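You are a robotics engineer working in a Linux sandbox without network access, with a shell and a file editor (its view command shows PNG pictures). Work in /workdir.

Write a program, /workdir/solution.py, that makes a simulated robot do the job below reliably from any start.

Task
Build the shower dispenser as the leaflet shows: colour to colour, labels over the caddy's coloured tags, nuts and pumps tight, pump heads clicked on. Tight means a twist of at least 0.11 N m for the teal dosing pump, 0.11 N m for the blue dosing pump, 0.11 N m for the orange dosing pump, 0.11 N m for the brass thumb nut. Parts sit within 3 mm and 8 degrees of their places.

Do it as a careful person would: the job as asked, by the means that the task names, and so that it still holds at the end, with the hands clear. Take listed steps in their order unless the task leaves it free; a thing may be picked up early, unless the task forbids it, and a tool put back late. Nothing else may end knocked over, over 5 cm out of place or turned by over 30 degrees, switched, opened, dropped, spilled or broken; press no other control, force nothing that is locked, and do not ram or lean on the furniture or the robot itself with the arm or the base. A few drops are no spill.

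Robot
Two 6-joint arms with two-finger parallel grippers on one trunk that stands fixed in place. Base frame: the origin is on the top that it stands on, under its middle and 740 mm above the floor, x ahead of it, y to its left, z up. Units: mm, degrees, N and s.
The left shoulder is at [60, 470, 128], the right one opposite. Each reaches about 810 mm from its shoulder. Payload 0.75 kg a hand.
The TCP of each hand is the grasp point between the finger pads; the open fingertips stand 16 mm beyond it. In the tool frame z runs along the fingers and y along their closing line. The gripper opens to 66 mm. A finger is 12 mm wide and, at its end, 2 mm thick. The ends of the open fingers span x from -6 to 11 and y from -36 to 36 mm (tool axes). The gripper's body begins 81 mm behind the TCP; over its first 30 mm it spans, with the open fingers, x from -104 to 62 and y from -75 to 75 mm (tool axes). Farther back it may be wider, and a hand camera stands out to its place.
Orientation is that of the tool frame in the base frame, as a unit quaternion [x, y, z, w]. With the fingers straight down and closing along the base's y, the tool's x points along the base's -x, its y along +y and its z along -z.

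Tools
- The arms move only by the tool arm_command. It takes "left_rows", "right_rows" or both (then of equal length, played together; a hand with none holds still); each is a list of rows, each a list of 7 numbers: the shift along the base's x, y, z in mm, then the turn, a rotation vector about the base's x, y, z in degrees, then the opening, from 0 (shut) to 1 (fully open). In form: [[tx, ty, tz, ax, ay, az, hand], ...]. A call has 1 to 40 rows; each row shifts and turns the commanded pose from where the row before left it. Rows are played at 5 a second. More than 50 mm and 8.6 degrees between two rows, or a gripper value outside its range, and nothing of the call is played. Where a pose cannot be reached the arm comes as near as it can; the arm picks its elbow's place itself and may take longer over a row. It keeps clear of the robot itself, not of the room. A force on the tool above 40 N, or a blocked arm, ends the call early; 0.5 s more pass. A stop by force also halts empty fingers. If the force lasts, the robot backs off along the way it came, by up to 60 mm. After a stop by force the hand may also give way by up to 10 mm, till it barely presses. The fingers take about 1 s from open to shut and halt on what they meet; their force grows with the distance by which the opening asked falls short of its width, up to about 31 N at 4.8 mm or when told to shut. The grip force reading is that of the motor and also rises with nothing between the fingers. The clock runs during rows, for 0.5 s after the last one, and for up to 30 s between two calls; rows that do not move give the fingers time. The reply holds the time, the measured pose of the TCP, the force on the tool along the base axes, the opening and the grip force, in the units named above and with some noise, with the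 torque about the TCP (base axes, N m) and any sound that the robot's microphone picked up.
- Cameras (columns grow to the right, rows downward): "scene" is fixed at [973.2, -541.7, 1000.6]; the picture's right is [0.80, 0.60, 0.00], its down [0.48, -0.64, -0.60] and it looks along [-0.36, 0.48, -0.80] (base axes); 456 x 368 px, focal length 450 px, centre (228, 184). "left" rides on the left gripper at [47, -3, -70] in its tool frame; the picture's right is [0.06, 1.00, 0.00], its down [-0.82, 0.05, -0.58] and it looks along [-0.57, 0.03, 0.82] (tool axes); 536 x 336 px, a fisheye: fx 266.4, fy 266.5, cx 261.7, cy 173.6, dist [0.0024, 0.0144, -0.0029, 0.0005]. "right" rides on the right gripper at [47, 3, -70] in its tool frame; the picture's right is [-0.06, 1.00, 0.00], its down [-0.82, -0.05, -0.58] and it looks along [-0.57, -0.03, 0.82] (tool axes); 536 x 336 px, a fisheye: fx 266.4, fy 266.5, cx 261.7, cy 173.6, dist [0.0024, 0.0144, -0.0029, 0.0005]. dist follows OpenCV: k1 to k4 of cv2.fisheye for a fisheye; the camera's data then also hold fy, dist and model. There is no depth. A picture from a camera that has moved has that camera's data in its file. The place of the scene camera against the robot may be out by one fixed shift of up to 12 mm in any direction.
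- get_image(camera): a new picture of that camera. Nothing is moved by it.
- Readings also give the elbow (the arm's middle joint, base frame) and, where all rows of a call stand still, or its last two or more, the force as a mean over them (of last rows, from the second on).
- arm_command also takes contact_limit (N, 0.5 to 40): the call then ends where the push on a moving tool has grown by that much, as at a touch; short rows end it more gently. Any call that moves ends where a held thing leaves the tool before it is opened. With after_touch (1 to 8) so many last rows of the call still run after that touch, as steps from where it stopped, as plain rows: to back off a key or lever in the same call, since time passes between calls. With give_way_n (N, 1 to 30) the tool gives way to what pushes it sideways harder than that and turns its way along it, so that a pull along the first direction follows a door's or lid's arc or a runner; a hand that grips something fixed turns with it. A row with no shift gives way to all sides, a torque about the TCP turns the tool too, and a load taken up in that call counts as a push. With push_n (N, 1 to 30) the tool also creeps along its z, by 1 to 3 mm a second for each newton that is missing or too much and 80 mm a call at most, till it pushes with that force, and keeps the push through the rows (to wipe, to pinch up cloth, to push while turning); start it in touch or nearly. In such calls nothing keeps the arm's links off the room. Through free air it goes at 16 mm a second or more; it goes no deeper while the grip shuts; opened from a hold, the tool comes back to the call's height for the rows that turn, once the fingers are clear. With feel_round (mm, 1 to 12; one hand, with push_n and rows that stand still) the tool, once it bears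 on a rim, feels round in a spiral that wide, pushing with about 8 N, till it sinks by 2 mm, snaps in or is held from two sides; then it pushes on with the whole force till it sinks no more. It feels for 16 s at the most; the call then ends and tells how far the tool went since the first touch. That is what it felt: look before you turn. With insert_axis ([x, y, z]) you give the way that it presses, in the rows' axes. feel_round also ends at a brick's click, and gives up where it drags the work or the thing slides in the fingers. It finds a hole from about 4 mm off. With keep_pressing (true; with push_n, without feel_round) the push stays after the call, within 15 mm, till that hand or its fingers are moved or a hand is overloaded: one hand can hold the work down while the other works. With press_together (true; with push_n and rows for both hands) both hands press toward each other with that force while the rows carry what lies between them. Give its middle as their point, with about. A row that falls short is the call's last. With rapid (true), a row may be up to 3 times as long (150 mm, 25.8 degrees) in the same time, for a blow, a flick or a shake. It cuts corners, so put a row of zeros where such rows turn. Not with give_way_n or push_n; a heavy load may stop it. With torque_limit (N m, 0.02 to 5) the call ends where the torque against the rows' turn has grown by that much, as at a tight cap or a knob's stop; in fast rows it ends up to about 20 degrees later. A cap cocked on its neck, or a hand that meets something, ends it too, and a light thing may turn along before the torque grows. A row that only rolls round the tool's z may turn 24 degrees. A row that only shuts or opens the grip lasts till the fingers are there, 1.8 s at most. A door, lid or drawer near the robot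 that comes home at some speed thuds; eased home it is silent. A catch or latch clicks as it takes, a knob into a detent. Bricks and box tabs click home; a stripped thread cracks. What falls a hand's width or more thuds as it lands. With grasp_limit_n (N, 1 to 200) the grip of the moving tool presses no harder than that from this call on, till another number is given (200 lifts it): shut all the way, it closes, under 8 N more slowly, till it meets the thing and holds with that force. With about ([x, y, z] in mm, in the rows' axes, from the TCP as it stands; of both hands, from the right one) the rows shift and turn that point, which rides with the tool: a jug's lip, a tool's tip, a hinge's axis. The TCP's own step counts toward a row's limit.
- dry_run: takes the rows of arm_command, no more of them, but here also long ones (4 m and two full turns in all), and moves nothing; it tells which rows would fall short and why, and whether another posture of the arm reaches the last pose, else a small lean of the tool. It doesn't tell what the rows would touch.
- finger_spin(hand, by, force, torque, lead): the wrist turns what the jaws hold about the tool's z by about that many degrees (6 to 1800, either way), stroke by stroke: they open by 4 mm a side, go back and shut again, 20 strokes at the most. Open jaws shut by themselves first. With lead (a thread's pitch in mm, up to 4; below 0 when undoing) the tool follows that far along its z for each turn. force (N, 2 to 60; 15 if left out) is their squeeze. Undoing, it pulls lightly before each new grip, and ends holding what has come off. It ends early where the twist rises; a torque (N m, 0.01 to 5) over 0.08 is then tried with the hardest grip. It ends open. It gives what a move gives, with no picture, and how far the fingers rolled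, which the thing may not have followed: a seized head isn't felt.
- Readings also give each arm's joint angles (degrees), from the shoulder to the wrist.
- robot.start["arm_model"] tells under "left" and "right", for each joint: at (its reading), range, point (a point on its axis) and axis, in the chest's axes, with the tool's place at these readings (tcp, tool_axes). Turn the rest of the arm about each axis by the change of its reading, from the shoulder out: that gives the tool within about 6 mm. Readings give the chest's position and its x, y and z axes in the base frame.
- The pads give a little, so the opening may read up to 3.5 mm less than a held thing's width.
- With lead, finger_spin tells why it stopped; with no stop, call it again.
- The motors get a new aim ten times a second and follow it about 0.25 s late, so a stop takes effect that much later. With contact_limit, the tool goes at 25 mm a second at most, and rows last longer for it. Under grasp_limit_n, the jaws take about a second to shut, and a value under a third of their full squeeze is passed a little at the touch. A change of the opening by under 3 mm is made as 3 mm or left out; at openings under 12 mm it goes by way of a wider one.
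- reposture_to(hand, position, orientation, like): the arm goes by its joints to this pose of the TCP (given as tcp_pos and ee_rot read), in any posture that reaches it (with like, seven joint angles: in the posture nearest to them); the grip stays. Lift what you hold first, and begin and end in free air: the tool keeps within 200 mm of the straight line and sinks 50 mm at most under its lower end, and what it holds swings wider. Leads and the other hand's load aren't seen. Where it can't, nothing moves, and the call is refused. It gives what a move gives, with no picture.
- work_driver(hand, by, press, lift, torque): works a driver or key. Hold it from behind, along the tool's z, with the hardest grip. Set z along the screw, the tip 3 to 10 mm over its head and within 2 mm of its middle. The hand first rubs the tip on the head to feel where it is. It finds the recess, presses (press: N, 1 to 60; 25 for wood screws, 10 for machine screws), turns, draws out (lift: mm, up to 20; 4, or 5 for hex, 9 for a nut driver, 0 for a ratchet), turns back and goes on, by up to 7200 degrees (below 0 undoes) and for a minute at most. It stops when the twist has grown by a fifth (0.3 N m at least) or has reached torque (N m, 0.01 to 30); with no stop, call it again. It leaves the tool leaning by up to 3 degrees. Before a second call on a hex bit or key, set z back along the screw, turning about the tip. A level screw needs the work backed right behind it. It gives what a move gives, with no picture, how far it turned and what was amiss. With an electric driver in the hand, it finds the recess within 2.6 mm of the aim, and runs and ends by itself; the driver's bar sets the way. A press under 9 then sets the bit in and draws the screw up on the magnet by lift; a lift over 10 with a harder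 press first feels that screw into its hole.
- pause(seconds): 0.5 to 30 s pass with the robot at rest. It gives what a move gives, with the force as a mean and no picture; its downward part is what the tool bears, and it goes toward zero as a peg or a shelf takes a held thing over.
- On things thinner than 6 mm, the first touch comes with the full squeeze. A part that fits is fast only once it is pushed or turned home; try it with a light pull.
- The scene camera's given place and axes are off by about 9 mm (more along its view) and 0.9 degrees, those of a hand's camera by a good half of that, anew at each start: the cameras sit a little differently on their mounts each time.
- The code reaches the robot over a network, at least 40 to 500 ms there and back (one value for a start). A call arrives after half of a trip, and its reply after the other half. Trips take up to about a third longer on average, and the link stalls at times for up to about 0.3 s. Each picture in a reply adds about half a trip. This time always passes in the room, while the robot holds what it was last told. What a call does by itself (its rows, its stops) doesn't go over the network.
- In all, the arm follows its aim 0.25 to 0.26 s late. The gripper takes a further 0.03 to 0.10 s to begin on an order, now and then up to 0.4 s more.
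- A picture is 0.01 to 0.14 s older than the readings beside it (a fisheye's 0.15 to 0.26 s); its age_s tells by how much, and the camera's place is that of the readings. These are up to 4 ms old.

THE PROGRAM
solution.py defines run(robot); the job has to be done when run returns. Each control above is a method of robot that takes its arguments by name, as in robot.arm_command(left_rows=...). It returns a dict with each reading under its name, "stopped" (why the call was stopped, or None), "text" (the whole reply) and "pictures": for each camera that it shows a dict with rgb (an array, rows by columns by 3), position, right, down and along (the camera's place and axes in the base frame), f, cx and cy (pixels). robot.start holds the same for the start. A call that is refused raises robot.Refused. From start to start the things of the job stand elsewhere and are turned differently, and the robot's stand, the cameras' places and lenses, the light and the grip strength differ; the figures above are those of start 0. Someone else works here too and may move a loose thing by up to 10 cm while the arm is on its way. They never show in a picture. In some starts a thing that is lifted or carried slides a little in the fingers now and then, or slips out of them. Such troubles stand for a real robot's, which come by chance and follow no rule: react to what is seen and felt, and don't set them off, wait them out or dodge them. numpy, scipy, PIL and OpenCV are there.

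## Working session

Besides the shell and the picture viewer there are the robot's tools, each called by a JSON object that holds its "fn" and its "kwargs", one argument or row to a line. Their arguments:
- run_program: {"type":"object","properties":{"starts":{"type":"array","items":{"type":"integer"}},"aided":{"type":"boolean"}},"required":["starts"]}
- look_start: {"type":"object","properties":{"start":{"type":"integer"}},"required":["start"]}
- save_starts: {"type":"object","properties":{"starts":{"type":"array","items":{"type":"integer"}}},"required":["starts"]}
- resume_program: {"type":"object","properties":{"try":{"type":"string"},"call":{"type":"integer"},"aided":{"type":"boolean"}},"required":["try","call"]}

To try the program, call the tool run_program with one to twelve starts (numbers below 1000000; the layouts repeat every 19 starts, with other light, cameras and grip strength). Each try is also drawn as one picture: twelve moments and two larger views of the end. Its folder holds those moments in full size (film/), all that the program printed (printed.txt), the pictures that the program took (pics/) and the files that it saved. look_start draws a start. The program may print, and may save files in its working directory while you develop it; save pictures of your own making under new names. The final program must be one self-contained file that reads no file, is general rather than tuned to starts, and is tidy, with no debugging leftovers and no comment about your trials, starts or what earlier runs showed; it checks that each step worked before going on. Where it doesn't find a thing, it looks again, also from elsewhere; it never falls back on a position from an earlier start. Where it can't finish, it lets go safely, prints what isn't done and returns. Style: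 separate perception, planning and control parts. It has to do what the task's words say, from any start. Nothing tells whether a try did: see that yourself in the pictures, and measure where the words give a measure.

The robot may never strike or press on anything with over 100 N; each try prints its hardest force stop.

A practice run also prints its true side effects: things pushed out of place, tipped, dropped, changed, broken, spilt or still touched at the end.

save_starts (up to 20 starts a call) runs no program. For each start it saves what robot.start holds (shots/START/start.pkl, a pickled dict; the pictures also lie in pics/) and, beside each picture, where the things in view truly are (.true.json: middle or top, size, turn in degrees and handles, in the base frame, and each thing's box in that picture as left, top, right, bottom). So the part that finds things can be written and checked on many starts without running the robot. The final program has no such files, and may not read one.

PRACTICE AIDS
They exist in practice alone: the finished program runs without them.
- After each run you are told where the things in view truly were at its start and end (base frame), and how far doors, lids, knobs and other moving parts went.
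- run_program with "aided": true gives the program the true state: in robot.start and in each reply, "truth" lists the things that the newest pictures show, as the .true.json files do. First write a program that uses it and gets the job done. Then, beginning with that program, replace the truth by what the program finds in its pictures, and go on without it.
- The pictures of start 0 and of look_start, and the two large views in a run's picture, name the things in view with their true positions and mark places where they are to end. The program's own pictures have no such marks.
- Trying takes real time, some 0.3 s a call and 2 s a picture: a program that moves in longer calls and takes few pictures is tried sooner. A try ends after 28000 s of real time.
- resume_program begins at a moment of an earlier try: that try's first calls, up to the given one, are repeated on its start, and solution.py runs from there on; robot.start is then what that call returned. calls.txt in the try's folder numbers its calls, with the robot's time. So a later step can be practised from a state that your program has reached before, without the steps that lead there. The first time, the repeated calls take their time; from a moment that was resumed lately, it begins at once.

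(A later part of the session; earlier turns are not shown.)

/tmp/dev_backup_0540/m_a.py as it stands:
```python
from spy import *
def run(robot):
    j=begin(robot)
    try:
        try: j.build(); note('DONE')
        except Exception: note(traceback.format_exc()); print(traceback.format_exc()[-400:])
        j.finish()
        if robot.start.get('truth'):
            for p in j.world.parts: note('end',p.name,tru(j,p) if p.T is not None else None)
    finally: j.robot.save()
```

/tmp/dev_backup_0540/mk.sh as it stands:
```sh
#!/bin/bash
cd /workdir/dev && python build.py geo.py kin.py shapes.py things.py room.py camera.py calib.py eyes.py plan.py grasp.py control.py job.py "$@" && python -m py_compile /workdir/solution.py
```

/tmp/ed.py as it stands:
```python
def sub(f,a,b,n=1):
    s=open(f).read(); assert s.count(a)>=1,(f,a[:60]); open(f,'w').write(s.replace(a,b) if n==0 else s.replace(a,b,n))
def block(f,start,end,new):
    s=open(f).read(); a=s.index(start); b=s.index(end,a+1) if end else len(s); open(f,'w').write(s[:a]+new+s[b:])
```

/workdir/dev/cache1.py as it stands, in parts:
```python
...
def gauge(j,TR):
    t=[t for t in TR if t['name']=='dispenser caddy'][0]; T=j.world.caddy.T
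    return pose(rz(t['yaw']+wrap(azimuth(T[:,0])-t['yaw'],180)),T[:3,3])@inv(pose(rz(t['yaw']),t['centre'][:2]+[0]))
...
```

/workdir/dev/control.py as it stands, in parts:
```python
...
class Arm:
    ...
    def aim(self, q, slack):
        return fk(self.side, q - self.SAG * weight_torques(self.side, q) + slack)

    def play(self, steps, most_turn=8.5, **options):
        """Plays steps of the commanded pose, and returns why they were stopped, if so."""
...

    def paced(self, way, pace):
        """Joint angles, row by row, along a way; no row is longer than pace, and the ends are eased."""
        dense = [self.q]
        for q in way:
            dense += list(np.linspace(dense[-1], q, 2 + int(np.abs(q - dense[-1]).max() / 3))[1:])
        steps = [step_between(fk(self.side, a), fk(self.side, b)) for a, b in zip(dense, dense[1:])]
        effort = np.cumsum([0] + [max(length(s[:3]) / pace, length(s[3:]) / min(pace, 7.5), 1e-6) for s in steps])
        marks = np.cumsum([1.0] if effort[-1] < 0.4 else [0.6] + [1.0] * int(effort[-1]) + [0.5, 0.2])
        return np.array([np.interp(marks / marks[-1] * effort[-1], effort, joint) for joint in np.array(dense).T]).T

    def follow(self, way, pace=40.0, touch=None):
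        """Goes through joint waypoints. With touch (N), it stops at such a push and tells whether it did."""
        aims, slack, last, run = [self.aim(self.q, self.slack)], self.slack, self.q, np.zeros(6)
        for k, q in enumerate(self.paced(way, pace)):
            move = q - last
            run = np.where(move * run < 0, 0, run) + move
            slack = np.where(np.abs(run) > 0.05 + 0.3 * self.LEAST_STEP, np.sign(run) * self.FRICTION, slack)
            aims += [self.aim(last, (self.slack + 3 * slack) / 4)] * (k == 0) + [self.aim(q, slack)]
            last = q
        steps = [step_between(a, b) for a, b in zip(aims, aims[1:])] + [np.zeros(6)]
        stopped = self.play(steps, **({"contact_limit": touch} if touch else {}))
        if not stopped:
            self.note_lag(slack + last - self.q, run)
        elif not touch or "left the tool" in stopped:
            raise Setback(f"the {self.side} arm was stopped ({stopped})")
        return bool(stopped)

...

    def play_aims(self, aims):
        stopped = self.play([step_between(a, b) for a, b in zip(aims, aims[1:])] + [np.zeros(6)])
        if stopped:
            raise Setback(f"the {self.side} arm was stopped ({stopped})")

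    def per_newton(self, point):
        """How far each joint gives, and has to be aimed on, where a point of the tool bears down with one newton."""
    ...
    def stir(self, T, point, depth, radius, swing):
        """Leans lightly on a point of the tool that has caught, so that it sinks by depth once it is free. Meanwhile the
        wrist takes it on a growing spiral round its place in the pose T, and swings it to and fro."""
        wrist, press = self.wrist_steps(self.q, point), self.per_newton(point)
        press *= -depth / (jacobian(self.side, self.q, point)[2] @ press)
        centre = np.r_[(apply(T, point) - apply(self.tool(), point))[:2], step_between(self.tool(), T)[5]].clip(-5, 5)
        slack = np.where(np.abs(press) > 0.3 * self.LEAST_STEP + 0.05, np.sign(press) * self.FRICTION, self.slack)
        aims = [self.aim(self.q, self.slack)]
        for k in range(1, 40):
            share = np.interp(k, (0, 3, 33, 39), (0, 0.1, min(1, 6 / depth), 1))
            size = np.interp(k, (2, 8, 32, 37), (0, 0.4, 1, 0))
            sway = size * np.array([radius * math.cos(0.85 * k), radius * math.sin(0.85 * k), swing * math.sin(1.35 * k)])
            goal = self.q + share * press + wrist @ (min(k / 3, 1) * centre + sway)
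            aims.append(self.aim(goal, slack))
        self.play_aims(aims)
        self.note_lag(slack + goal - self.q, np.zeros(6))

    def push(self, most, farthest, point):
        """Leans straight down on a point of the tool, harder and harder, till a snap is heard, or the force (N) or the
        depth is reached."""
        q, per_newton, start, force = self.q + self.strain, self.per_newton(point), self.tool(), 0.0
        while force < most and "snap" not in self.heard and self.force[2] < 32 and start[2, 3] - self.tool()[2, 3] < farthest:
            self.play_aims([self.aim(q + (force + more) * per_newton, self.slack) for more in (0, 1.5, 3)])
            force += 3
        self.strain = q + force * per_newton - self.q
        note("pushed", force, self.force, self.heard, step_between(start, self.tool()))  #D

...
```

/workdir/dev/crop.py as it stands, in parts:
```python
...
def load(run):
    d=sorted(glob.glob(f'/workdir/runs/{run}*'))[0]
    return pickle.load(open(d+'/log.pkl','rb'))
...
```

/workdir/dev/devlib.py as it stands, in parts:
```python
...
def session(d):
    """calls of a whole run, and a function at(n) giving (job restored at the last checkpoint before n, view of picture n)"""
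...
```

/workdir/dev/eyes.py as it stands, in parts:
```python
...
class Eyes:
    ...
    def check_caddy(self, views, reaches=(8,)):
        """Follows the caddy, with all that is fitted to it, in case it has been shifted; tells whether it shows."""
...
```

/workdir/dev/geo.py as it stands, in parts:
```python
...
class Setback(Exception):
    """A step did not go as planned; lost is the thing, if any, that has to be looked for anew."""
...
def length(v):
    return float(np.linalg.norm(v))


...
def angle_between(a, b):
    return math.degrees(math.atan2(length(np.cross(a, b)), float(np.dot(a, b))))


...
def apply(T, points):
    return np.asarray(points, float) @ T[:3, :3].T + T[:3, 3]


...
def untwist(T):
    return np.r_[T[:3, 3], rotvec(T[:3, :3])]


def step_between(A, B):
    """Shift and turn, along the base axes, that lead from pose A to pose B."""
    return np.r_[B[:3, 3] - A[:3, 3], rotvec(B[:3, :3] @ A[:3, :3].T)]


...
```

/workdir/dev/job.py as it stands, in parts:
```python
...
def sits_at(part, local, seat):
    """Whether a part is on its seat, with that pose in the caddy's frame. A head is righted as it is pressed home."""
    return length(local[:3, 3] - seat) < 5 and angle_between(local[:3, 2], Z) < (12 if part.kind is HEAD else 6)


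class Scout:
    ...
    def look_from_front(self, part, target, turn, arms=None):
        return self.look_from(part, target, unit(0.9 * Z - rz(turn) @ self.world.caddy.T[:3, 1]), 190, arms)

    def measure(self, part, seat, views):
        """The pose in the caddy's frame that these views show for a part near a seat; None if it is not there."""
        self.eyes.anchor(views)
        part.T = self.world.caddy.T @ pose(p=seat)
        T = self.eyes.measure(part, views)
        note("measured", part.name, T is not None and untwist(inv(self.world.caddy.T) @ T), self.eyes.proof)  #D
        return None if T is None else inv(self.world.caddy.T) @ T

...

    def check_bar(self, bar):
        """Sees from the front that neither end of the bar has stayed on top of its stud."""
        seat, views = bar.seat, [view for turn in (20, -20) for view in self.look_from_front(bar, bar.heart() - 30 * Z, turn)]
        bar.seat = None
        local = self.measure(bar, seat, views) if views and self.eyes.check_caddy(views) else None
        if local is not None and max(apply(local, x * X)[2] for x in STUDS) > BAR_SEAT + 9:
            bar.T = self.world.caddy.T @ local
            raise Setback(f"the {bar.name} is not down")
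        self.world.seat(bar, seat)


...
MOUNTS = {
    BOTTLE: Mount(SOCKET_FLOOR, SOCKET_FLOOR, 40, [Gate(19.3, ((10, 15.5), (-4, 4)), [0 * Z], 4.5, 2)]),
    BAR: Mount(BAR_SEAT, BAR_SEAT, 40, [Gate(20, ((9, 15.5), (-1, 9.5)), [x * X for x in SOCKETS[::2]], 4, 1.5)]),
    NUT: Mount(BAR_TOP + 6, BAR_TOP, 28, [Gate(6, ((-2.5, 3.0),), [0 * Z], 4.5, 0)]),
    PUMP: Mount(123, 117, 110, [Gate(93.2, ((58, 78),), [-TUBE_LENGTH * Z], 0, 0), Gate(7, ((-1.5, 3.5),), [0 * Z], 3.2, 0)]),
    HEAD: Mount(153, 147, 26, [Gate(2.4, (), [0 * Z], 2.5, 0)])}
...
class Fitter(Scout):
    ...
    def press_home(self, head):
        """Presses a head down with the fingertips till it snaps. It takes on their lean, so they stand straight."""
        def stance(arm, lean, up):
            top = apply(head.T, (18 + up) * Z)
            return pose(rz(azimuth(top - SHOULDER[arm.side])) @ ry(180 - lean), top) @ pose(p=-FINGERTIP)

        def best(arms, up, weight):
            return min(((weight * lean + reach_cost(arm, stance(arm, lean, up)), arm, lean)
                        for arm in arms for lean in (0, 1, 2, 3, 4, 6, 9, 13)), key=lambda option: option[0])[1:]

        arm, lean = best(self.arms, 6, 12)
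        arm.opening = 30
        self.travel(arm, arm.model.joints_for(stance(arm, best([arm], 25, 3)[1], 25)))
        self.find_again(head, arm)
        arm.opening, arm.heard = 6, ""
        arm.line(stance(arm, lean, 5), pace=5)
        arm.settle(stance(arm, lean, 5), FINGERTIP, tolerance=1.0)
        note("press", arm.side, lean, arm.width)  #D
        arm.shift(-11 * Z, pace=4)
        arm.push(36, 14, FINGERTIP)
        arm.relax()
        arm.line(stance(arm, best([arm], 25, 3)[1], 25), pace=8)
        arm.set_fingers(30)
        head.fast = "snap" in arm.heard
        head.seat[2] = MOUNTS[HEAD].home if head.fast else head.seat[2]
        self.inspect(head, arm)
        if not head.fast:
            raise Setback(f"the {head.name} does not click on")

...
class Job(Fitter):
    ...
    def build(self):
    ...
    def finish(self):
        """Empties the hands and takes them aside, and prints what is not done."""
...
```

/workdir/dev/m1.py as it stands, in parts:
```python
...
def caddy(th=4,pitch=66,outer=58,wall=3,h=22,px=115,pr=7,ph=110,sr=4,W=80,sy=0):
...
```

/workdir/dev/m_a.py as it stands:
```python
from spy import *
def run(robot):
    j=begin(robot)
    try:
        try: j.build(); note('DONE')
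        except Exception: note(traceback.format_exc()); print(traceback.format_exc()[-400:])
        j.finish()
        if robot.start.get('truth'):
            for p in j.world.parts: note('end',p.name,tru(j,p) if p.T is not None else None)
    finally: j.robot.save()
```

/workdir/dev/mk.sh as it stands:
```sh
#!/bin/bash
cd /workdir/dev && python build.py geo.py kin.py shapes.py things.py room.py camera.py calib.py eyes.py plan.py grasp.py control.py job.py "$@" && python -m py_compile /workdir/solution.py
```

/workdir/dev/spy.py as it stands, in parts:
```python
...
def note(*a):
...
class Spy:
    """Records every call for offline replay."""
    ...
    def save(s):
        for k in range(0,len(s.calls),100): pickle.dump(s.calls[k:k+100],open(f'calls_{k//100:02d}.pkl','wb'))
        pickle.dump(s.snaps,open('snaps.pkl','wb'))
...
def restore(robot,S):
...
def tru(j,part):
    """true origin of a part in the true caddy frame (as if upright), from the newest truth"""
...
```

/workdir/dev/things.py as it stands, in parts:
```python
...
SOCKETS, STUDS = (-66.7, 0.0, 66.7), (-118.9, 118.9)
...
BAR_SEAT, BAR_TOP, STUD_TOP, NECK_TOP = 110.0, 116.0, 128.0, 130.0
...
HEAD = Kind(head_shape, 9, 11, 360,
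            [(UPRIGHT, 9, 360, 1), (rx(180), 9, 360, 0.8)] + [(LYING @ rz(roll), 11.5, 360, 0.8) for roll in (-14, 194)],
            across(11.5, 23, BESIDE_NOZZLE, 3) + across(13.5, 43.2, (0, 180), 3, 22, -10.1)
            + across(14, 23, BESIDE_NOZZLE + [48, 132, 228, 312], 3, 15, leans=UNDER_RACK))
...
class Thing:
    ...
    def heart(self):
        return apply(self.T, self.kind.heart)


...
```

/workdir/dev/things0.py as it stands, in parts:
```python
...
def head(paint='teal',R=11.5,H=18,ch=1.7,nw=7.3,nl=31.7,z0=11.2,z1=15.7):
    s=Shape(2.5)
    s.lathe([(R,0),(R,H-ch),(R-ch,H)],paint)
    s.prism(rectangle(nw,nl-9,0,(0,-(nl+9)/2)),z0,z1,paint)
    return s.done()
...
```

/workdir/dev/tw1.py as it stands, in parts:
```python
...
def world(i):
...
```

```bash
cd /workdir/dev; cat spy.py; cat m_c.py; cat > t_385.py <<'E'
from devlib import *
C,at=session('034_start385')
for n in list(range(698,712))+list(range(727,738)):
    c=C[n]; r=c[2]
    print(n,c[0], r.get('right_tcp_pos'), r.get('right_force'))
print(C[686][2]['text'][:300])
E
python t_385.py; cd ../runs; grep -A4 "pushed 12.00 \[[^]]*\]  \[[^ ]* [^ ]* -[4-9]" 0[23]*/log.txt | cut -c1-200
```

```text
from job import *
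cv2.setNumThreads(1)
import pickle, traceback, os
np.set_printoptions(precision=1,suppress=True,linewidth=220)
SPY=[]
def note(*a):
    def f(x):
        if isinstance(x,(float,np.floating)): return f'{x:.2f}'
        if isinstance(x,np.ndarray): return '['+' '.join(f'{v:.1f}' for v in x.ravel())+']'
        if isinstance(x,tuple): return '('+' '.join(f(v) for v in x)+')'
        return str(x)
    if SPY:
        with open('log.txt','a') as o: print(f'#{SPY[0].n()}',*map(f,a),file=o)
    else: print(*map(f,a))
import builtins; builtins.note=note
class Spy:
    """Records every call for offline replay."""
    def __init__(s, robot, base=0): s.robot=robot; s.start=robot.start; s.Refused=robot.Refused; s.calls=[('start',{},robot.start)]; s.base=base; s.job=None; s.snaps={}; SPY[:]=[s]
    def n(s): return s.base+len(s.calls)-1
    def __getattr__(s, name):
        if name.startswith('__'): raise AttributeError(name)
        def call(**kw):
            r=getattr(s.robot,name)(**kw); s.calls.append((name,kw,r))
            if name=='get_image' and s.job and kw['camera']!='scene': s.snaps[s.n()]=pickle.dumps(state(s.job))
            return r
        return call
    def save(s):
        for k in range(0,len(s.calls),100): pickle.dump(s.calls[k:k+100],open(f'calls_{k//100:02d}.pkl','wb'))
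        pickle.dump(s.snaps,open('snaps.pkl','wb'))
    def truth(s,word):
        for _,_,r in s.calls[::-1]:
            T=[t for t in r.get('truth') or [] if word in t['name']]
            if T: return [(t['name'].split()[0],t['centre'],t['yaw'],t['tilt']) for t in T]
def everything(w): return [w.caddy,w.leaflet]+w.trays+w.parts
def state(j):
    w=j.world
    return dict(things=[{k:v for k,v in t.__dict__.items() if k not in ('kind','shape','seen')} for t in everything(w)],socket=w.socket,scene=j.eyes.scene.errors,
        arms=[dict(mount=a.model.given_mount,errors=a.model.errors,slack=a.slack,strain=a.strain,opening=a.opening,grip=a.grip,taken=a.taken and tuple(a.taken),load=a.load and a.load.name,q=a.q,width=a.width) for a in j.arms])
def checkpoint(j,tag):
    pickle.dump(state(j),open(f'ck_{j.robot.n()}.pkl','wb')); note('CHECKPOINT',tag,'t',[c[2]['time'] for c in j.robot.calls if 'time' in c[2]][-1],'cpu',round(time.process_time()))
def restore(robot,S):
    j=Job.__new__(Job); j.robot=robot; j.world=w=World(); j.views=[]; j.sweeps=0; j.arms=[]
    for t,d in zip(everything(w),S['things']): t.__dict__.update(d); t.fast|=d.get('clicked',False)
    w.socket=S['socket']
    for side,d in zip(SIDES,S['arms']):
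        a=Arm.__new__(Arm); a.robot=robot; a.side=side; a.model=ArmModel(side,d['mount']); a.model.errors=d['errors']
        a.strain=d.get('strain',np.zeros(6)); a.taken=Taken(*d['taken']) if d.get('taken') else d['grip'] is not None and Taken(d['grip'],False,d['width']) or None; a.heard=''; a.force=np.zeros(3); a.slack,a.opening,a.grip,a.q,a.width=d['slack'],d['opening'],d['grip'],d['q'],d['width']; a.load=([t for t in everything(w) if t.name==d['load']]+[None])[0]; j.arms.append(a)
    j.eyes=Eyes(robot,w,j.arms); j.eyes.scene.errors=S['scene']
    return j
def begin(robot,ck=None):
    j=Job(Spy(robot)) if ck is None else restore(Spy(robot,ck[1]),pickle.load(open(f'/workdir/runs/{ck[0]}/ck_{ck[1]}.pkl','rb')))
    j.robot.job=j
    return j

def rel(j,word,fresh=True):
    """truth of things in the true caddy frame"""
    if fresh: j.robot.get_image(camera='scene')
    c=j.robot.truth('caddy')[0]; C=pose(rz(c[2]),(c[1][0],c[1][1],0))
    if C[:3,0]@j.world.caddy.T[:3,0]<0: C=C@pose(rz(180))
    return ' | '.join(f"{n} {apply(inv(C),p).round(1)} yaw {wrap(y-azimuth(C[:,0])):.1f} tilt {t}" for n,p,y,t in j.robot.truth(word) or [] if length(apply(inv(C),p)[:2]/(140,45))<1)+f' || caddy {np.round(c[1][:2],1)} {c[2]}'
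builtins.rel=rel

TRUE={'locking bar':'locking bar','first nut':'brass thumb nut','second nut':'brass thumb nut','caddy':'dispenser caddy'}
for c in COLOURS: TRUE.update({c+' bottle':c+' pump bottle',c+' pump':c+' dosing pump',c+' pump head':c+' pump head'})
CENTRE={PUMP:(0,0,-23.8),HEAD:(0,-10.3,9),BOTTLE:(0,0,61),BAR:(0,0,3),NUT:(0,0,8),CADDY:(0,0,64)}
def tru(j,part):
    """true origin of a part in the true caddy frame (as if upright), from the newest truth"""
    if not j.robot.start.get('truth'): return ''
    j.robot.get_image(camera='scene')
    c=j.robot.truth('caddy'); T=j.robot.truth(TRUE[part.name])
    if not c or not T: return '|| ?'
    c=c[0]; C=pose(rz(c[2]),(c[1][0],c[1][1],0))
    if C[:3,0]@j.world.caddy.T[:3,0]<0: C=C@pose(rz(180))
    n,p,y,t=min(T,key=lambda t:length(np.array(t[1])-part.heart()) if part.T is not None else 0)
    l=apply(inv(C),p)
    if length(l[:2]/(140,45))>1: return f'|| true {p} yaw {y} tilt {t}'
    return f"|| true {(l-CENTRE[part.kind]).round(1)} yaw {wrap(y-azimuth(C[:,0])):.0f} tilt {t} caddy {c[1][:2]} {c[2]}"
builtins.tru=tru; builtins.checkpoint=checkpoint
from spy import *
def run(robot):
    j=begin(robot,('027_start0',767)); w=j.world
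    for a in j.arms: a.read(robot.start)
    R=lambda:j.robot.calls[-1][2]
    try:
        h=w.heads[0]; p=w.pumps[0]
        h.T=h.T@pose(rz(-14)); point=h.T[:3,3]+13*Z
        arm=min(j.arms,key=lambda arm:screwing_cost(arm,point))
        Ts=[screwing_pose(point,azimuth(h.T[:,0])+s)@pose(p=-2*X) for s in (90,270)]
        T=min(Ts,key=lambda T:reach_cost(arm,T)); note(arm.side,[reach_cost(arm,T) for T in Ts])
        arm.opening=38; j.travel(arm,arm.model.joints_for(shifted(T,25*Z)))
        before=h.T; j.find_again(h,arm); T=shifted(T,(h.T[:3,3]-before[:3,3])*(1,1,0)); note(step_between(before,h.T))
        arm.line(T,pace=6); arm.settle(T); arm.set_fingers(0); note('gripped',arm.width,arm.twist,tru(j,h),tru(j,p))
        for angle in (-4,-4,-4,-4,-4,4,4):
            q=arm.q[5]; s=arm.roll(angle,2,torque_limit=0.12); note('roll',angle,s,arm.q[5]-q,arm.twist,arm.heard,tru(j,h),tru(j,p))
        arm.set_fingers(38); j.withdraw(arm); note(tru(j,h),tru(j,p))
    except Exception: note(traceback.format_exc())
    finally: j.robot.save()
698 arm_command [342.8, -39.3, 192.8] [-1.6, -2.8, -3.5]
699 arm_command [343.1, -38.4, 182.8] [6.9, 10.1, 3.0]
700 arm_command [342.4, -39.1, 182.4] [0.8, 0.6, 2.5]
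701 arm_command [341.7, -39.6, 182.7] [-3.3, -5.9, -1.0]
702 arm_command [342.1, -38.8, 182.5] [0.5, -0.1, 7.3]
703 arm_command [342.3, -38.9, 182.5] [-2.0, -4.4, 9.1]
704 arm_command [342.3, -38.7, 182.5] [0.4, -1.3, 14.4]
705 arm_command [342.3, -38.7, 182.5] [-0.8, -1.2, 19.0]
706 arm_command [342.2, -38.7, 182.5] [-1.1, -2.9, 22.1]
707 arm_command [342.1, -38.8, 182.5] [-4.0, -7.6, 23.7]
708 arm_command [342.1, -38.6, 182.5] [-1.2, -4.1, 28.7]
709 arm_command [342.0, -38.7, 182.5] [-3.8, -8.4, 31.4]
710 arm_command [342.6, -38.7, 182.2] [-0.7, 0.6, 3.4]
711 arm_command [342.6, -38.7, 182.2] [0.0, 0.4, 3.8]
727 arm_command [343.3, -40.5, 191.1] [2.2, 2.6, -1.5]
728 arm_command [341.7, -41.2, 182.6] [6.1, 9.3, 4.3]
729 arm_command [341.3, -41.6, 182.8] [0.1, -1.3, 2.1]
730 arm_command [341.7, -40.5, 182.7] [4.2, 6.0, 10.0]
731 arm_command [341.7, -40.6, 182.7] [4.0, 5.2, 13.2]
732 arm_command [341.5, -40.7, 182.7] [0.6, 0.4, 13.4]
733 arm_command [341.5, -40.7, 182.7] [3.7, 3.9, 19.5]
734 arm_command [341.4, -40.6, 182.7] [-3.7, -5.7, 19.4]
735 arm_command [341.4, -40.6, 182.8] [-0.8, -2.5, 22.9]
736 arm_command [341.5, -40.5, 182.7] [2.8, 3.3, 32.4]
737 arm_command [340.3, -43.0, 182.9] [-4.6, -7.3, -3.5]
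taken
030_start10/log.txt:#739 pushed 12.00 [2.2 -4.3 19.3]  [1.4 0.5 -4.3 0.4 0.0 -0.0]
030_start10/log.txt-#740 wedged || true [  0.2   0.3 150. ] yaw -1 tilt 4 caddy [323.0, -18.0] 83.0
030_start10/log.txt-#745 inspect blue pump head 1 True [1.1 -1.6 158.0] -2.75 0.42 || true [ -0.8   0.1 150. ] yaw -1 tilt 2 caddy [323.0, -18.0] 83.0
030_start10/log.txt-#748 inspect blue pump head 2 True [0.9 -0.5 152.4] 1.40 0.30 || true [ -0.8   0.1 150. ] yaw -1 tilt 2 caddy [323.0, -18.0] 83.0
030_start10/log.txt-#755 press right 0 6.10
--
030_start13/log.txt:#725 pushed 12.00 [1.6 1.0 19.8]  [0.1 1.3 -4.5 0.6 0.4 0.0]
030_start13/log.txt-#726 wedged || true [ 64.7   0.4 148. ] yaw 0 tilt 1 caddy [341.0, 35.0] 80.0
030_start13/log.txt-#731 inspect orange pump head 1 True [62.4 9.4 161.8] 4.40 0.53 || true [ 65.7   0.6 147. ] yaw 0 tilt 2 caddy [341.0, 35.0] 80.0
030_start13/log.txt-#734 inspect orange pump head 2 True [68.2 -1.2 150.7] 1.34 0.45 || true [ 65.7   0.6 147. ] yaw 0 tilt 2 caddy [341.0, 35.0] 80.0
030_start13/log.txt-#739 press left 0 5.40
--
033_start384/log.txt:#661 pushed 12.00 [2.8 -2.4 18.6]  [0.1 1.0 -4.7 0.6 0.4 0.1]
033_start384/log.txt-#662 wedged || true [-66.3   0.3 148. ] yaw -1 tilt 4 caddy [330.0, 39.0] 84.0
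033_start384/log.txt-#667 inspect teal pump head 1 True [-66.8 -0.2 147.1] -1.46 0.38 || true [-66.3   0.3 147. ] yaw -1 tilt 0 caddy [330.0, 39.0] 84.0
033_start384/log.txt-#667 CHECKPOINT teal pump head t 1461.10 cpu 109
033_start384/log.txt-#667 plan blue pump head 6 28.69 inf (left 43.20 [-0.5 0.0 -0.9]) None
--
034_start385/log.txt:#685 pushed 12.00 [3.7 -8.0 17.4]  [-1.0 0.7 -4.4 0.8 0.2 0.0]
034_start385/log.txt-#686 wedged || true [-64.5  -0.1 147. ] yaw 1 tilt 0 caddy [342.0, 28.0] 87.0
034_start385/log.txt-#691 inspect teal pump head 1 True [-66.6 0.2 153.1] -0.91 0.44 || true [-66.5  -0.2 147. ] yaw 1 tilt 0 caddy [342.0, 28.0] 87.0
034_start385/log.txt-#698 press right 0 6.30
034_start385/log.txt-#710 SETBACK the right arm was stopped (stopped in row 3 (right hand): the force on the tool passed its limit at 44 N (the readings are from after the stop); the commanded pose is
```

```bash
cd /workdir/dev; cat > e1.py <<'E'
from ed import *
sub('control.py','''    def play_aims(self, aims):
        stopped = self.play([step_between(a, b) for a, b in zip(aims, aims[1:])] + [np.zeros(6)])
        if stopped:
            raise Setback(f"the {self.side} arm was stopped ({stopped})")

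''','')
sub('control.py','''    def paced(self, way, pace):''','''    def play_aims(self, aims, **options):
        return self.play([step_between(a, b) for a, b in zip(aims, aims[1:])] + [np.zeros(6)], **options)

    def paced(self, way, pace):''')
sub('control.py','''        steps = [step_between(a, b) for a, b in zip(aims, aims[1:])] + [np.zeros(6)]
        stopped = self.play(steps, **({"contact_limit": touch} if touch else {}))
''','''        stopped = self.play_aims(aims, **({"contact_limit": touch} if touch else {}))
''')
sub('control.py','''        self.play_aims(aims)
        self.note_lag''','''        if self.play_aims(aims):
            raise Setback(f"the {self.side} arm was stopped while it eased a part in")
        self.note_lag''')
sub('control.py','''            self.play_aims([self.aim(q + (force + more) * per_newton, self.slack) for more in (0, 1.5, 3)])
''','''            if self.play_aims([self.aim(q + (force + more) * per_newton, self.slack) for more in (0, 1.5, 3)]):
                note("push stopped", force)  #D
                return
''')
sub('job.py','''    """Whether a part is on its seat, with that pose in the caddy's frame. A head is righted as it is pressed home."""
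    return length(local[:3, 3] - seat) < 5 and angle_between(local[:3, 2], Z) < (12 if part.kind is HEAD else 6)
''','''    """Whether a part is on its seat, with that pose in the caddy's frame. A head may be anywhere on its way down its
    stem, and is righted as it is pressed home."""
    height, tilt = (9, 12) if part.kind is HEAD else (5, 6)
    return length((local[:3, 3] - seat) / (5, 5, height)) < 1 and angle_between(local[:3, 2], Z) < tilt
''')
block('job.py','    def check_bar(self, bar):','\n\n# =====','''    def gauge(self, part, target, turn):
        """The pose in the caddy's frame that two pictures from the front show for a fitted part; None if they do not."""
        seat, views = part.seat, [view for side in (1, -1) for view in self.look_from_front(part, target, side * turn)]
        part.seat = None
        local = self.measure(part, seat, views) if views and self.eyes.check_caddy(views) else None
        self.world.seat(part, seat)
        return local

    def check_bar(self, bar):
        """Sees that neither end of the bar has stayed on top of its stud."""
        local = self.gauge(bar, bar.heart() - 30 * Z, 20)
        if local is not None and max(apply(local, x * X)[2] for x in STUDS) > BAR_SEAT + 9:
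            bar.T, bar.seat = self.world.caddy.T @ local, None
            raise Setback(f"the {bar.name} is not down")
''')
sub('job.py','''        """Presses a head down with the fingertips till it snaps. It takes on their lean, so they stand straight."""''',
'''        """Presses a head down with the fingertips till it is heard to snap, or else is seen to be home. It takes on
        their lean, so they stand straight."""''')
sub('job.py','''        head.fast = "snap" in arm.heard
        head.seat[2]''','''        head.fast = "snap" in arm.heard
        if not head.fast:
            local = self.gauge(head, head.heart(), 40)
            head.fast = local is not None and local[2, 3] < MOUNTS[HEAD].home + 2
        head.seat[2]''')
E
python e1.py; cat ed.py; grep -n -B3 -A22 "def gauge" job.py; cat > m_c.py <<'E'
from spy import *
def run(robot):
    j=restore(Spy(robot,690),pickle.loads(pickle.load(open('/workdir/runs/034_start385/snaps.pkl','rb'))[690])); j.robot.job=j; w=j.world
    for a in j.arms: a.play([np.zeros(6)])
    try:
        try: j.build(); note('DONE')
        except Exception: note(traceback.format_exc()); print(traceback.format_exc()[-400:])
        j.finish()
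        for p in j.world.heads: note('end',p.name,tru(j,p)); note(untwist(j.gauge(p,p.heart(),40)))
    finally: j.robot.save()
E
./mk.sh spy.py m_c.py; sed -n 688,693p ../runs/034_start385/calls.txt | cut -c1-80
```

```text
def sub(f,a,b,n=1):
    s=open(f).read(); assert s.count(a)>=1,(f,a[:60]); open(f,'w').write(s.replace(a,b) if n==0 else s.replace(a,b,n))
def block(f,start,end,new):
    s=open(f).read(); a=s.index(start); b=s.index(end,a+1) if end else len(s); open(f,'w').write(s[:a]+new+s[b:])
230-                bottle.seat, bottle.label_read, self.views = None, False, views
231-                raise Setback(f"the label of the {bottle.name} is not over its tag")
232-
233:    def gauge(self, part, target, turn):
234-        """The pose in the caddy's frame that two pictures from the front show for a fitted part; None if they do not."""
235-        seat, views = part.seat, [view for side in (1, -1) for view in self.look_from_front(part, target, side * turn)]
236-        part.seat = None
237-        local = self.measure(part, seat, views) if views and self.eyes.check_caddy(views) else None
238-        self.world.seat(part, seat)
239-        return local
240-
241-    def check_bar(self, bar):
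242-        """Sees that neither end of the bar has stayed on top of its stud."""
243-        local = self.gauge(bar, bar.heart() - 30 * Z, 20)
244-        if local is not None and max(apply(local, x * X)[2] for x in STUDS) > BAR_SEAT + 9:
245-            bar.T, bar.seat = self.world.caddy.T @ local, None
246-            raise Setback(f"the {bar.name} is not down")
247-
248-
249-# ======================================================================================
250-# The job: handling things
251-# ======================================================================================
252-
253-# How a part lay in the fingers when it was gripped, whether it stood upright then, and the fingers' width.
254-Taken = collections.namedtuple("Taken", "grip level width")
255-# An opening that a part has to pass on its way down. Heights count from where the part is let go: that of the mouth
688 1554.1 s arm_command
689 1556.7 s arm_command
690 1557.2 s get_image
691 1558.0 s get_image
692 1565.8 s arm_command
693 1570.0 s arm_command
```

{"fn": "resume_program", "kwargs": {
  "try": "034_start385",
  "call": 690,
  "aided": true
}}

```text
start 385: the program ran to its end; ended at 1837 s after 114 calls; force stops 0; side effects: none; picture: runs/035_start385/film.png
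truly, at the start (base frame, mm): dispenser caddy middle [489.0, -8.0, 64.0], turned 99.0 degrees; teal pump bottle middle [600.0, -311.0, 65.0], turned 93.0 degrees; blue pump bottle middle [503.0, -314.0, 65.0], turned -174.0 degrees; orange pump bottle middle [437.0, -319.0, 65.0], turned 93.0 degrees; locking bar middle [537.0, -434.0, 19.0], turned -177.0 degrees; teal dosing pump middle [560.0, 438.0, 19.0], turned 79.0 degrees; teal pump head middle [484.0, 258.0, 13.0], turned 75.0 degrees; blue dosing pump middle [370.0, 410.0, 19.0], turned -162.0 degrees; blue pump head middle [455.0, 337.0, 13.0], turned -48.0 degrees; orange dosing pump middle [584.0, 215.0, 20.0], turned 151.0 degrees; orange pump head middle [498.0, 418.0, 13.0], turned 166.0 degrees; brass thumb nut middle [558.0, 264.0, 12.0], turned 75.0 degrees; brass thumb nut middle [579.0, 342.0, 12.0], turned 75.0 degrees; pump parts tray middle [496.0, 323.0, 49.0], turned 75.0 degrees; dispenser leaflet middle [204.0, 15.0, 133.0], turned 89.0 degrees; pump bottle tray middle [533.0, -364.0, 8.0], turned 93.0 degrees
truly, at the end (base frame, mm): dispenser caddy middle [342.0, 28.0, 64.0], turned 87.0 degrees; teal pump bottle middle [339.0, -38.0, 70.0], turned 86.0 degrees; blue pump bottle middle [342.0, 28.0, 70.0], turned 87.0 degrees; orange pump bottle middle [346.0, 94.0, 70.0], turned 86.0 degrees; locking bar middle [343.0, 27.0, 113.0], turned -93.0 degrees; teal dosing pump middle [339.0, -38.0, 93.0], turned 49.0 degrees; teal pump head middle [349.0, -39.0, 156.0], turned 88.0 degrees; blue dosing pump middle [342.0, 28.0, 93.0], turned 43.0 degrees; blue pump head middle [352.0, 27.0, 156.0], turned 87.0 degrees; orange dosing pump middle [346.0, 94.0, 93.0], turned 85.0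 degrees; orange pump head middle [356.0, 93.0, 156.0], turned 86.0 degrees; brass thumb nut middle [348.0, 145.0, 124.0], turned 179.0 degrees; brass thumb nut middle [336.0, -90.0, 124.0], turned -105.0 degrees; dispenser leaflet middle [202.0, 15.0, 133.0], turned 88.0 degrees; pump parts tray middle [491.0, 324.0, 49.0], turned 75.0 degrees
The dispenser is built.
```

```bash
cd /workdir/dev; grep -E "measured|pushed|push stopped|SETBACK|end|^#[0-9]* \[" ../runs/035_start385/log.txt | cut -c1-200
```

```text
#707 pushed 30.00 [-3.3 -5.9 33.3]  [-0.7 -0.8 0.1 0.0 -0.3 -0.0]
#716 measured teal pump head [-66.9 0.4 147.3 -0.2 1.9 0.5] 0.59
#746 pushed 12.00 [4.1 -5.7 18.8] heard: snap [-1.4 0.6 -5.5 1.2 0.4 0.2]
#775 pushed 12.00 [0.0 0.4 20.3] heard: snap [-0.0 -0.2 -5.9 0.5 0.5 0.2]
#785 end teal pump head || true [-66.5  -0.2 147. ] yaw 1 tilt 0 caddy [342.0, 28.0] 87.0
#790 measured teal pump head [-67.0 0.2 147.1 0.1 0.8 0.6] 0.59
#790 [-67.0 0.2 147.1 0.1 0.8 0.6]
#791 end blue pump head || true [ -0.5   0.3 147. ] yaw 0 tilt 1 caddy [342.0, 28.0] 87.0
#797 measured blue pump head [0.4 0.0 147.6 -0.0 -1.0 -0.3] 0.60
#797 [0.4 0.0 147.6 -0.0 -1.0 -0.3]
#798 end orange pump head || true [ 65.6  -0.3 147. ] yaw -1 tilt 0 caddy [342.0, 28.0] 87.0
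#804 measured orange pump head [66.6 -0.6 148.4 0.8 -0.3 -1.0] 0.53
#804 [66.6 -0.6 148.4 0.8 -0.3 -1.0]
```

```bash
cd /workdir/dev; ./mk.sh spy.py m_a.py; python names.py ../solution.py | grep -v unused
```

```text
unknown self attrs set()
```

{"fn": "run_program", "kwargs": {
  "starts": [401,406,409,411],
  "aided": true
}}

```text
start 401: the program ran to its end; ended at 1576 s after 806 calls; force stops 0; side effects: none; picture: runs/036_start401/film.png
truly, at the start (base frame, mm): dispenser caddy middle [490.0, -34.0, 64.0], turned 84.0 degrees; teal pump bottle middle [591.0, -297.0, 65.0], turned 84.0 degrees; blue pump bottle middle [502.0, -294.0, 65.0], turned 101.0 degrees; orange pump bottle middle [428.0, -280.0, 65.0], turned 84.0 degrees; locking bar middle [509.0, -409.0, 19.0], turned 174.0 degrees; teal dosing pump middle [641.0, 376.0, 16.0], turned 66.0 degrees; teal pump head middle [505.0, 252.0, 13.0], turned 85.0 degrees; blue dosing pump middle [496.0, 158.0, 15.0], turned -89.0 degrees; blue pump head middle [510.0, 317.0, 13.0], turned 85.0 degrees; orange dosing pump middle [376.0, 305.0, 19.0], turned -168.0 degrees; orange pump head middle [480.0, 415.0, 13.0], turned 165.0 degrees; brass thumb nut middle [576.0, 272.0, 12.0], turned 85.0 degrees; brass thumb nut middle [583.0, 351.0, 12.0], turned 85.0 degrees; dispenser leaflet middle [218.0, 31.0, 133.0], turned 96.0 degrees; pump parts tray middle [505.0, 318.0, 49.0], turned 85.0 degrees; pump bottle tray middle [516.0, -340.0, 8.0], turned 84.0 degrees
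truly, at the end (base frame, mm): dispenser caddy middle [360.0, 44.0, 64.0], turned 89.0 degrees; teal pump bottle middle [358.0, -21.0, 70.0], turned 89.0 degrees; blue pump bottle middle [360.0, 44.0, 70.0], turned 88.0 degrees; orange pump bottle middle [361.0, 110.0, 70.0], turned 89.0 degrees; locking bar middle [360.0, 44.0, 113.0], turned 89.0 degrees; teal dosing pump middle [358.0, -21.0, 93.0], turned -32.0 degrees; teal pump head middle [369.0, -22.0, 156.0], turned 89.0 degrees; blue dosing pump middle [360.0, 44.0, 93.0], turned -122.0 degrees; blue pump head middle [370.0, 44.0, 156.0], turned 89.0 degrees; orange dosing pump middle [361.0, 110.0, 93.0], turned 67.0 degrees; orange pump head middle [371.0, 110.0, 156.0], turned 90.0 degrees; brass thumb nut middle [361.0, 162.0, 124.0], turned -159.0 degrees; brass thumb nut middle [358.0, -74.0, 124.0], turned 83.0 degrees; pump parts tray middle [506.0, 318.0, 49.0], turned 85.0 degrees; pump bottle tray middle [516.0, -340.0, 8.0], turned 84.0 degrees
The dispenser is built.

start 406: the program ran to its end; ended at 1407 s after 744 calls; force stops 0; side effects: none; picture: runs/036_start406/film.png
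truly, at the start (base frame, mm): dispenser caddy middle [461.0, -1.0, 64.0], turned 107.0 degrees; teal pump bottle middle [611.0, -281.0, 65.0], turned 84.0 degrees; blue pump bottle middle [555.0, -337.0, 65.0], turned -94.0 degrees; orange pump bottle middle [448.0, -265.0, 65.0], turned 84.0 degrees; locking bar middle [529.0, -394.0, 19.0], turned 174.0 degrees; teal dosing pump middle [412.0, 458.0, 19.0], turned -171.0 degrees; teal pump head middle [520.0, 256.0, 13.0], turned 83.0 degrees; blue dosing pump middle [400.0, 201.0, 15.0], turned 165.0 degrees; blue pump head middle [489.0, 346.0, 13.0], turned -82.0 degrees; orange dosing pump middle [593.0, 415.0, 19.0], turned 146.0 degrees; orange pump head middle [534.0, 388.0, 13.0], turned 85.0 degrees; brass thumb nut middle [593.0, 274.0, 12.0], turned 83.0 degrees; brass thumb nut middle [602.0, 353.0, 12.0], turned 83.0 degrees; dispenser leaflet middle [209.0, 46.0, 133.0], turned 94.0 degrees; pump parts tray middle [523.0, 322.0, 49.0], turned 83.0 degrees; pump bottle tray middle [536.0, -324.0, 8.0], turned 84.0 degrees
truly, at the end (base frame, mm): dispenser caddy middle [361.0, 32.0, 64.0], turned 89.0 degrees; teal pump bottle middle [359.0, -34.0, 70.0], turned 88.0 degrees; blue pump bottle middle [361.0, 33.0, 70.0], turned 88.0 degrees; orange pump bottle middle [362.0, 99.0, 70.0], turned 88.0 degrees; locking bar middle [360.0, 32.0, 113.0], turned 89.0 degrees; teal dosing pump middle [359.0, -34.0, 93.0], turned 73.0 degrees; teal pump head middle [370.0, -34.0, 156.0], turned 90.0 degrees; blue dosing pump middle [361.0, 33.0, 93.0], turned 54.0 degrees; blue pump head middle [371.0, 33.0, 156.0], turned 89.0 degrees; orange dosing pump middle [362.0, 99.0, 93.0], turned 150.0 degrees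; orange pump head middle [373.0, 98.0, 156.0], turned 88.0 degrees; brass thumb nut middle [359.0, -86.0, 124.0], turned -77.0 degrees; brass thumb nut middle [364.0, 150.0, 124.0], turned 161.0 degrees; pump parts tray middle [523.0, 322.0, 49.0], turned 83.0 degrees; pump bottle tray middle [536.0, -324.0, 8.0], turned 84.0 degrees
The dispenser is built.

start 409: the program ran to its end; ended at 1551 s after 794 calls; force stops 0; side effects: none; picture: runs/036_start409/film.png
truly, at the start (base frame, mm): dispenser caddy middle [491.0, -3.0, 64.0], turned 92.0 degrees; teal pump bottle middle [585.0, -282.0, 65.0], turned 80.0 degrees; blue pump bottle middle [502.0, -325.0, 65.0], turned 173.0 degrees; orange pump bottle middle [423.0, -254.0, 65.0], turned 80.0 degrees; locking bar middle [495.0, -388.0, 19.0], turned 170.0 degrees; teal dosing pump middle [355.0, 325.0, 15.0], turned 22.0 degrees; teal pump head middle [505.0, 259.0, 13.0], turned 92.0 degrees; blue dosing pump middle [404.0, 170.0, 15.0], turned -90.0 degrees; blue pump head middle [502.0, 324.0, 13.0], turned 92.0 degrees; orange dosing pump middle [303.0, 175.0, 15.0], turned 149.0 degrees; orange pump head middle [467.0, 396.0, 13.0], turned 102.0 degrees; brass thumb nut middle [574.0, 287.0, 12.0], turned 92.0 degrees; brass thumb nut middle [571.0, 367.0, 12.0], turned 92.0 degrees; dispenser leaflet middle [179.0, -7.0, 133.0], turned 92.0 degrees; pump parts tray middle [497.0, 324.0, 49.0], turned 92.0 degrees; pump bottle tray middle [507.0, -319.0, 8.0], turned 80.0 degrees
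truly, at the end (base frame, mm): dispenser caddy middle [322.0, -23.0, 64.0], turned 85.0 degrees; teal pump bottle middle [317.0, -88.0, 70.0], turned 84.0 degrees; blue pump bottle middle [322.0, -22.0, 70.0], turned 85.0 degrees; orange pump bottle middle [327.0, 43.0, 70.0], turned 85.0 degrees; locking bar middle [321.0, -23.0, 113.0], turned -95.0 degrees; teal dosing pump middle [317.0, -88.0, 93.0], turned 53.0 degrees; teal pump head middle [327.0, -89.0, 156.0], turned 86.0 degrees; blue dosing pump middle [322.0, -22.0, 93.0], turned 122.0 degrees; blue pump head middle [332.0, -23.0, 156.0], turned 85.0 degrees; orange dosing pump middle [327.0, 43.0, 93.0], turned 55.0 degrees; orange pump head middle [337.0, 42.0, 156.0], turned 84.0 degrees; brass thumb nut middle [313.0, -140.0, 124.0], turned 58.0 degrees; brass thumb nut middle [331.0, 95.0, 124.0], turned -180.0 degrees; pump parts tray middle [497.0, 324.0, 49.0], turned 92.0 degrees; pump bottle tray middle [507.0, -319.0, 8.0], turned 80.0 degrees
The dispenser is built.

start 411: the program ran to its end; ended at 1514 s after 762 calls; force stops 0; side effects: none; picture: runs/036_start411/film.png
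truly, at the start (base frame, mm): dispenser caddy middle [485.0, -50.0, 64.0], turned 90.0 degrees; teal pump bottle middle [580.0, -320.0, 65.0], turned 90.0 degrees; blue pump bottle middle [501.0, -340.0, 65.0], turned 12.0 degrees; orange pump bottle middle [416.0, -320.0, 65.0], turned 90.0 degrees; locking bar middle [510.0, -440.0, 19.0], turned 180.0 degrees; teal dosing pump middle [589.0, 384.0, 18.0], turned 6.0 degrees; teal pump head middle [515.0, 204.0, 13.0], turned 90.0 degrees; blue dosing pump middle [704.0, 101.0, 5.0], turned -1.0 degrees; blue pump head middle [520.0, 260.0, 13.0], turned -28.0 degrees; orange dosing pump middle [370.0, 329.0, 15.0], turned -32.0 degrees; orange pump head middle [515.0, 336.0, 13.0], turned 90.0 degrees; brass thumb nut middle [585.0, 230.0, 12.0], turned 90.0 degrees; brass thumb nut middle [585.0, 310.0, 12.0], turned 90.0 degrees; dispenser leaflet middle [180.0, -50.0, 133.0], turned 90.0 degrees; pump parts tray middle [510.0, 270.0, 49.0], turned 90.0 degrees; pump bottle tray middle [510.0, -370.0, 8.0], turned 90.0 degrees
truly, at the end (base frame, mm): dispenser caddy middle [338.0, 14.0, 64.0], turned 81.0 degrees; teal pump bottle middle [327.0, -51.0, 70.0], turned 81.0 degrees; blue pump bottle middle [337.0, 14.0, 70.0], turned 81.0 degrees; orange pump bottle middle [348.0, 79.0, 70.0], turned 81.0 degrees; locking bar middle [338.0, 13.0, 113.0], turned 81.0 degrees; teal dosing pump middle [327.0, -51.0, 93.0], turned 36.0 degrees; teal pump head middle [337.0, -53.0, 156.0], turned 81.0 degrees; blue dosing pump middle [337.0, 14.0, 93.0], turned 63.0 degrees; blue pump head middle [347.0, 12.0, 156.0], turned 80.0 degrees; orange dosing pump middle [348.0, 79.0, 93.0], turned 80.0 degrees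; orange pump head middle [358.0, 77.0, 156.0], turned 80.0 degrees; brass thumb nut middle [357.0, 131.0, 124.0], turned 163.0 degrees; brass thumb nut middle [318.0, -102.0, 124.0], turned -26.0 degrees; pump bottle tray middle [510.0, -370.0, 8.0], turned 90.0 degrees; pump parts tray middle [510.0, 270.0, 49.0], turned 90.0 degrees
Setback: the teal pump head sits askew.
The dispenser is built.
```

```bash
cd /workdir/dev; n=$(grep -n "SETBACK" ../runs/036_start411/log.txt | head -1| cut -d: -f1); sed -n "$((n-16)),$((n+16))p" ../runs/036_start411/log.txt | cut -c1-200; cat final.sh main.py head.txt
```

```text
#601 set down [-1.2 -1.1 2.1 -0.2 0.0 0.1]
#605 lies [-1.4 -2.2 -0.8 0.1 0.1 -1.9] 0.62
#605 plan teal pump head 49 6.57 inf (left 23 [-0.2 -0.3 -0.9]) None
#607 seen teal pump head left True [-0.1 -0.3 0.2 -0.1 -0.0 -0.1] 0.56
#609 arrived [0.5 0.5 -1.1 -0.0 0.1 -0.1]
#610 gripped [1.1 1.5 -1.9 0.1 -0.1 0.1] 21.80 23
#612 plan teal pump head 1 0.13 inf (left 23.30 [-0.2 -0.3 -0.9]) None
#616 lookout [12.5 15.6 -0.0] True [0.1 -0.1 -0.5 0.1 -0.3 0.1] 0.40
#620 settled 1 [-0.5 -0.4 5.1 -1.2 -0.6 -0.1] || true [-65.5   2.  167. ] yaw -1 tilt 1 caddy [338.0, 14.0] 81.0
#623 stirred [-1.5 1.1 1.3 -1.2 -0.7 0.4] || true [-64.7   3.1 155. ] yaw 0 tilt 1 caddy [338.0, 14.0] 81.0
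#627 pushed 12.00 [1.8 -5.1 17.0]  [-1.7 1.6 -6.4 1.2 0.4 -0.2]
#628 wedged || true [-62.    5.5 156. ] yaw -1 tilt 30 caddy [338.0, 14.0] 81.0
#633 inspect teal pump head 1 False [-66.7 0.0 153.0] 0.00 0.00 || true [-62.    5.5 156. ] yaw -1 tilt 29 caddy [338.0, 14.0] 81.0
#636 inspect teal pump head 2 False [-66.7 -0.0 153.0] -0.00 0.20 || true [-62.    5.5 156. ] yaw -1 tilt 29 caddy [338.0, 14.0] 81.0
#640 inspect teal pump head 3 False [-66.7 0.0 153.0] 0.00 0.00 || true [-62.    5.5 156. ] yaw -1 tilt 29 caddy [338.0, 14.0] 81.0
#640 measured teal pump head [-65.9 -0.1 151.9 -26.2 13.0 3.7] 0.56
#640 SETBACK the teal pump head sits askew
#648 plan blue pump head 72 2.94 inf (left 23 [-0.0 -0.2 -1.0]) None
#650 seen blue pump head left True [-0.0 -0.1 -0.6 -0.1 -0.0 -0.7] 0.71
#652 arrived [0.2 0.4 0.5 0.4 -0.1 0.0]
#653 gripped [-1.0 -0.0 -0.8 0.2 0.0 -0.1] 22.10 23
#655 plan blue pump head 1 0.00 inf (left 23.60 [-0.0 -0.2 -1.0]) None
#659 lookout [-15.6 12.5 0.1] True [0.3 0.1 0.0 -0.0 -0.0 -0.0] 0.49
#664 settled 1 [-0.1 0.7 -3.3 0.3 0.2 0.1] || true [  0.6   0.3 159. ] yaw 0 tilt 0 caddy [338.0, 14.0] 81.0
#668 stirred [-0.1 -0.1 -0.4 0.2 0.4 0.3] || true [ -0.4   0.1 153. ] yaw 0 tilt 0 caddy [338.0, 14.0] 81.0
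#672 pushed 12.00 [0.6 -2.8 20.1]  [-0.3 0.3 -2.7 0.6 0.1 -0.0]
#673 wedged || true [ -0.6   1.1 151. ] yaw -1 tilt 1 caddy [338.0, 14.0] 81.0
#678 inspect blue pump head 1 True [-0.1 0.1 152.8] 0.38 0.34 || true [ -0.6   1.1 151. ] yaw -1 tilt 1 caddy [338.0, 14.0] 81.0
#681 press left 0 6.00
#687 pushed 15.00 [-2.3 5.3 15.3] heard: snap [-0.4 0.6 -4.6 0.4 0.2 0.1]
#692 inspect blue pump head 1 True [0.3 0.5 147.0] -0.12 0.31 || true [ -0.6   1.1 147. ] yaw -1 tilt 0 caddy [338.0, 14.0] 81.0
#692 CHECKPOINT blue pump head t 1405.90 cpu 97
#692 plan orange pump head 50 2.36 inf (left 23 [0.0 -0.0 -1.0]) None
#!/bin/bash
cd /workdir/dev && ./mk.sh main.py && python strip.py && python -m py_compile /workdir/solution.py && cp /workdir/solution.py /workdir/dev/old/final_last.py && wc -l /workdir/solution.py
from job import *
def run(robot):
    job = Job(robot)
    try:
        job.attempt(job.build)
    finally:
        job.finish()
"""Builds the shower dispenser: bottles into the caddy, then the locking bar, its nuts, the pumps and their heads.

The file runs from models (geometry, kinematics, shapes) through perception, planning and control to the job itself.
Things are found by fitting their shapes to the edges in the pictures, and arms and cameras are calibrated on the same
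fits. Each step is checked; one that meets a setback is tried again after a new look.
"""
```

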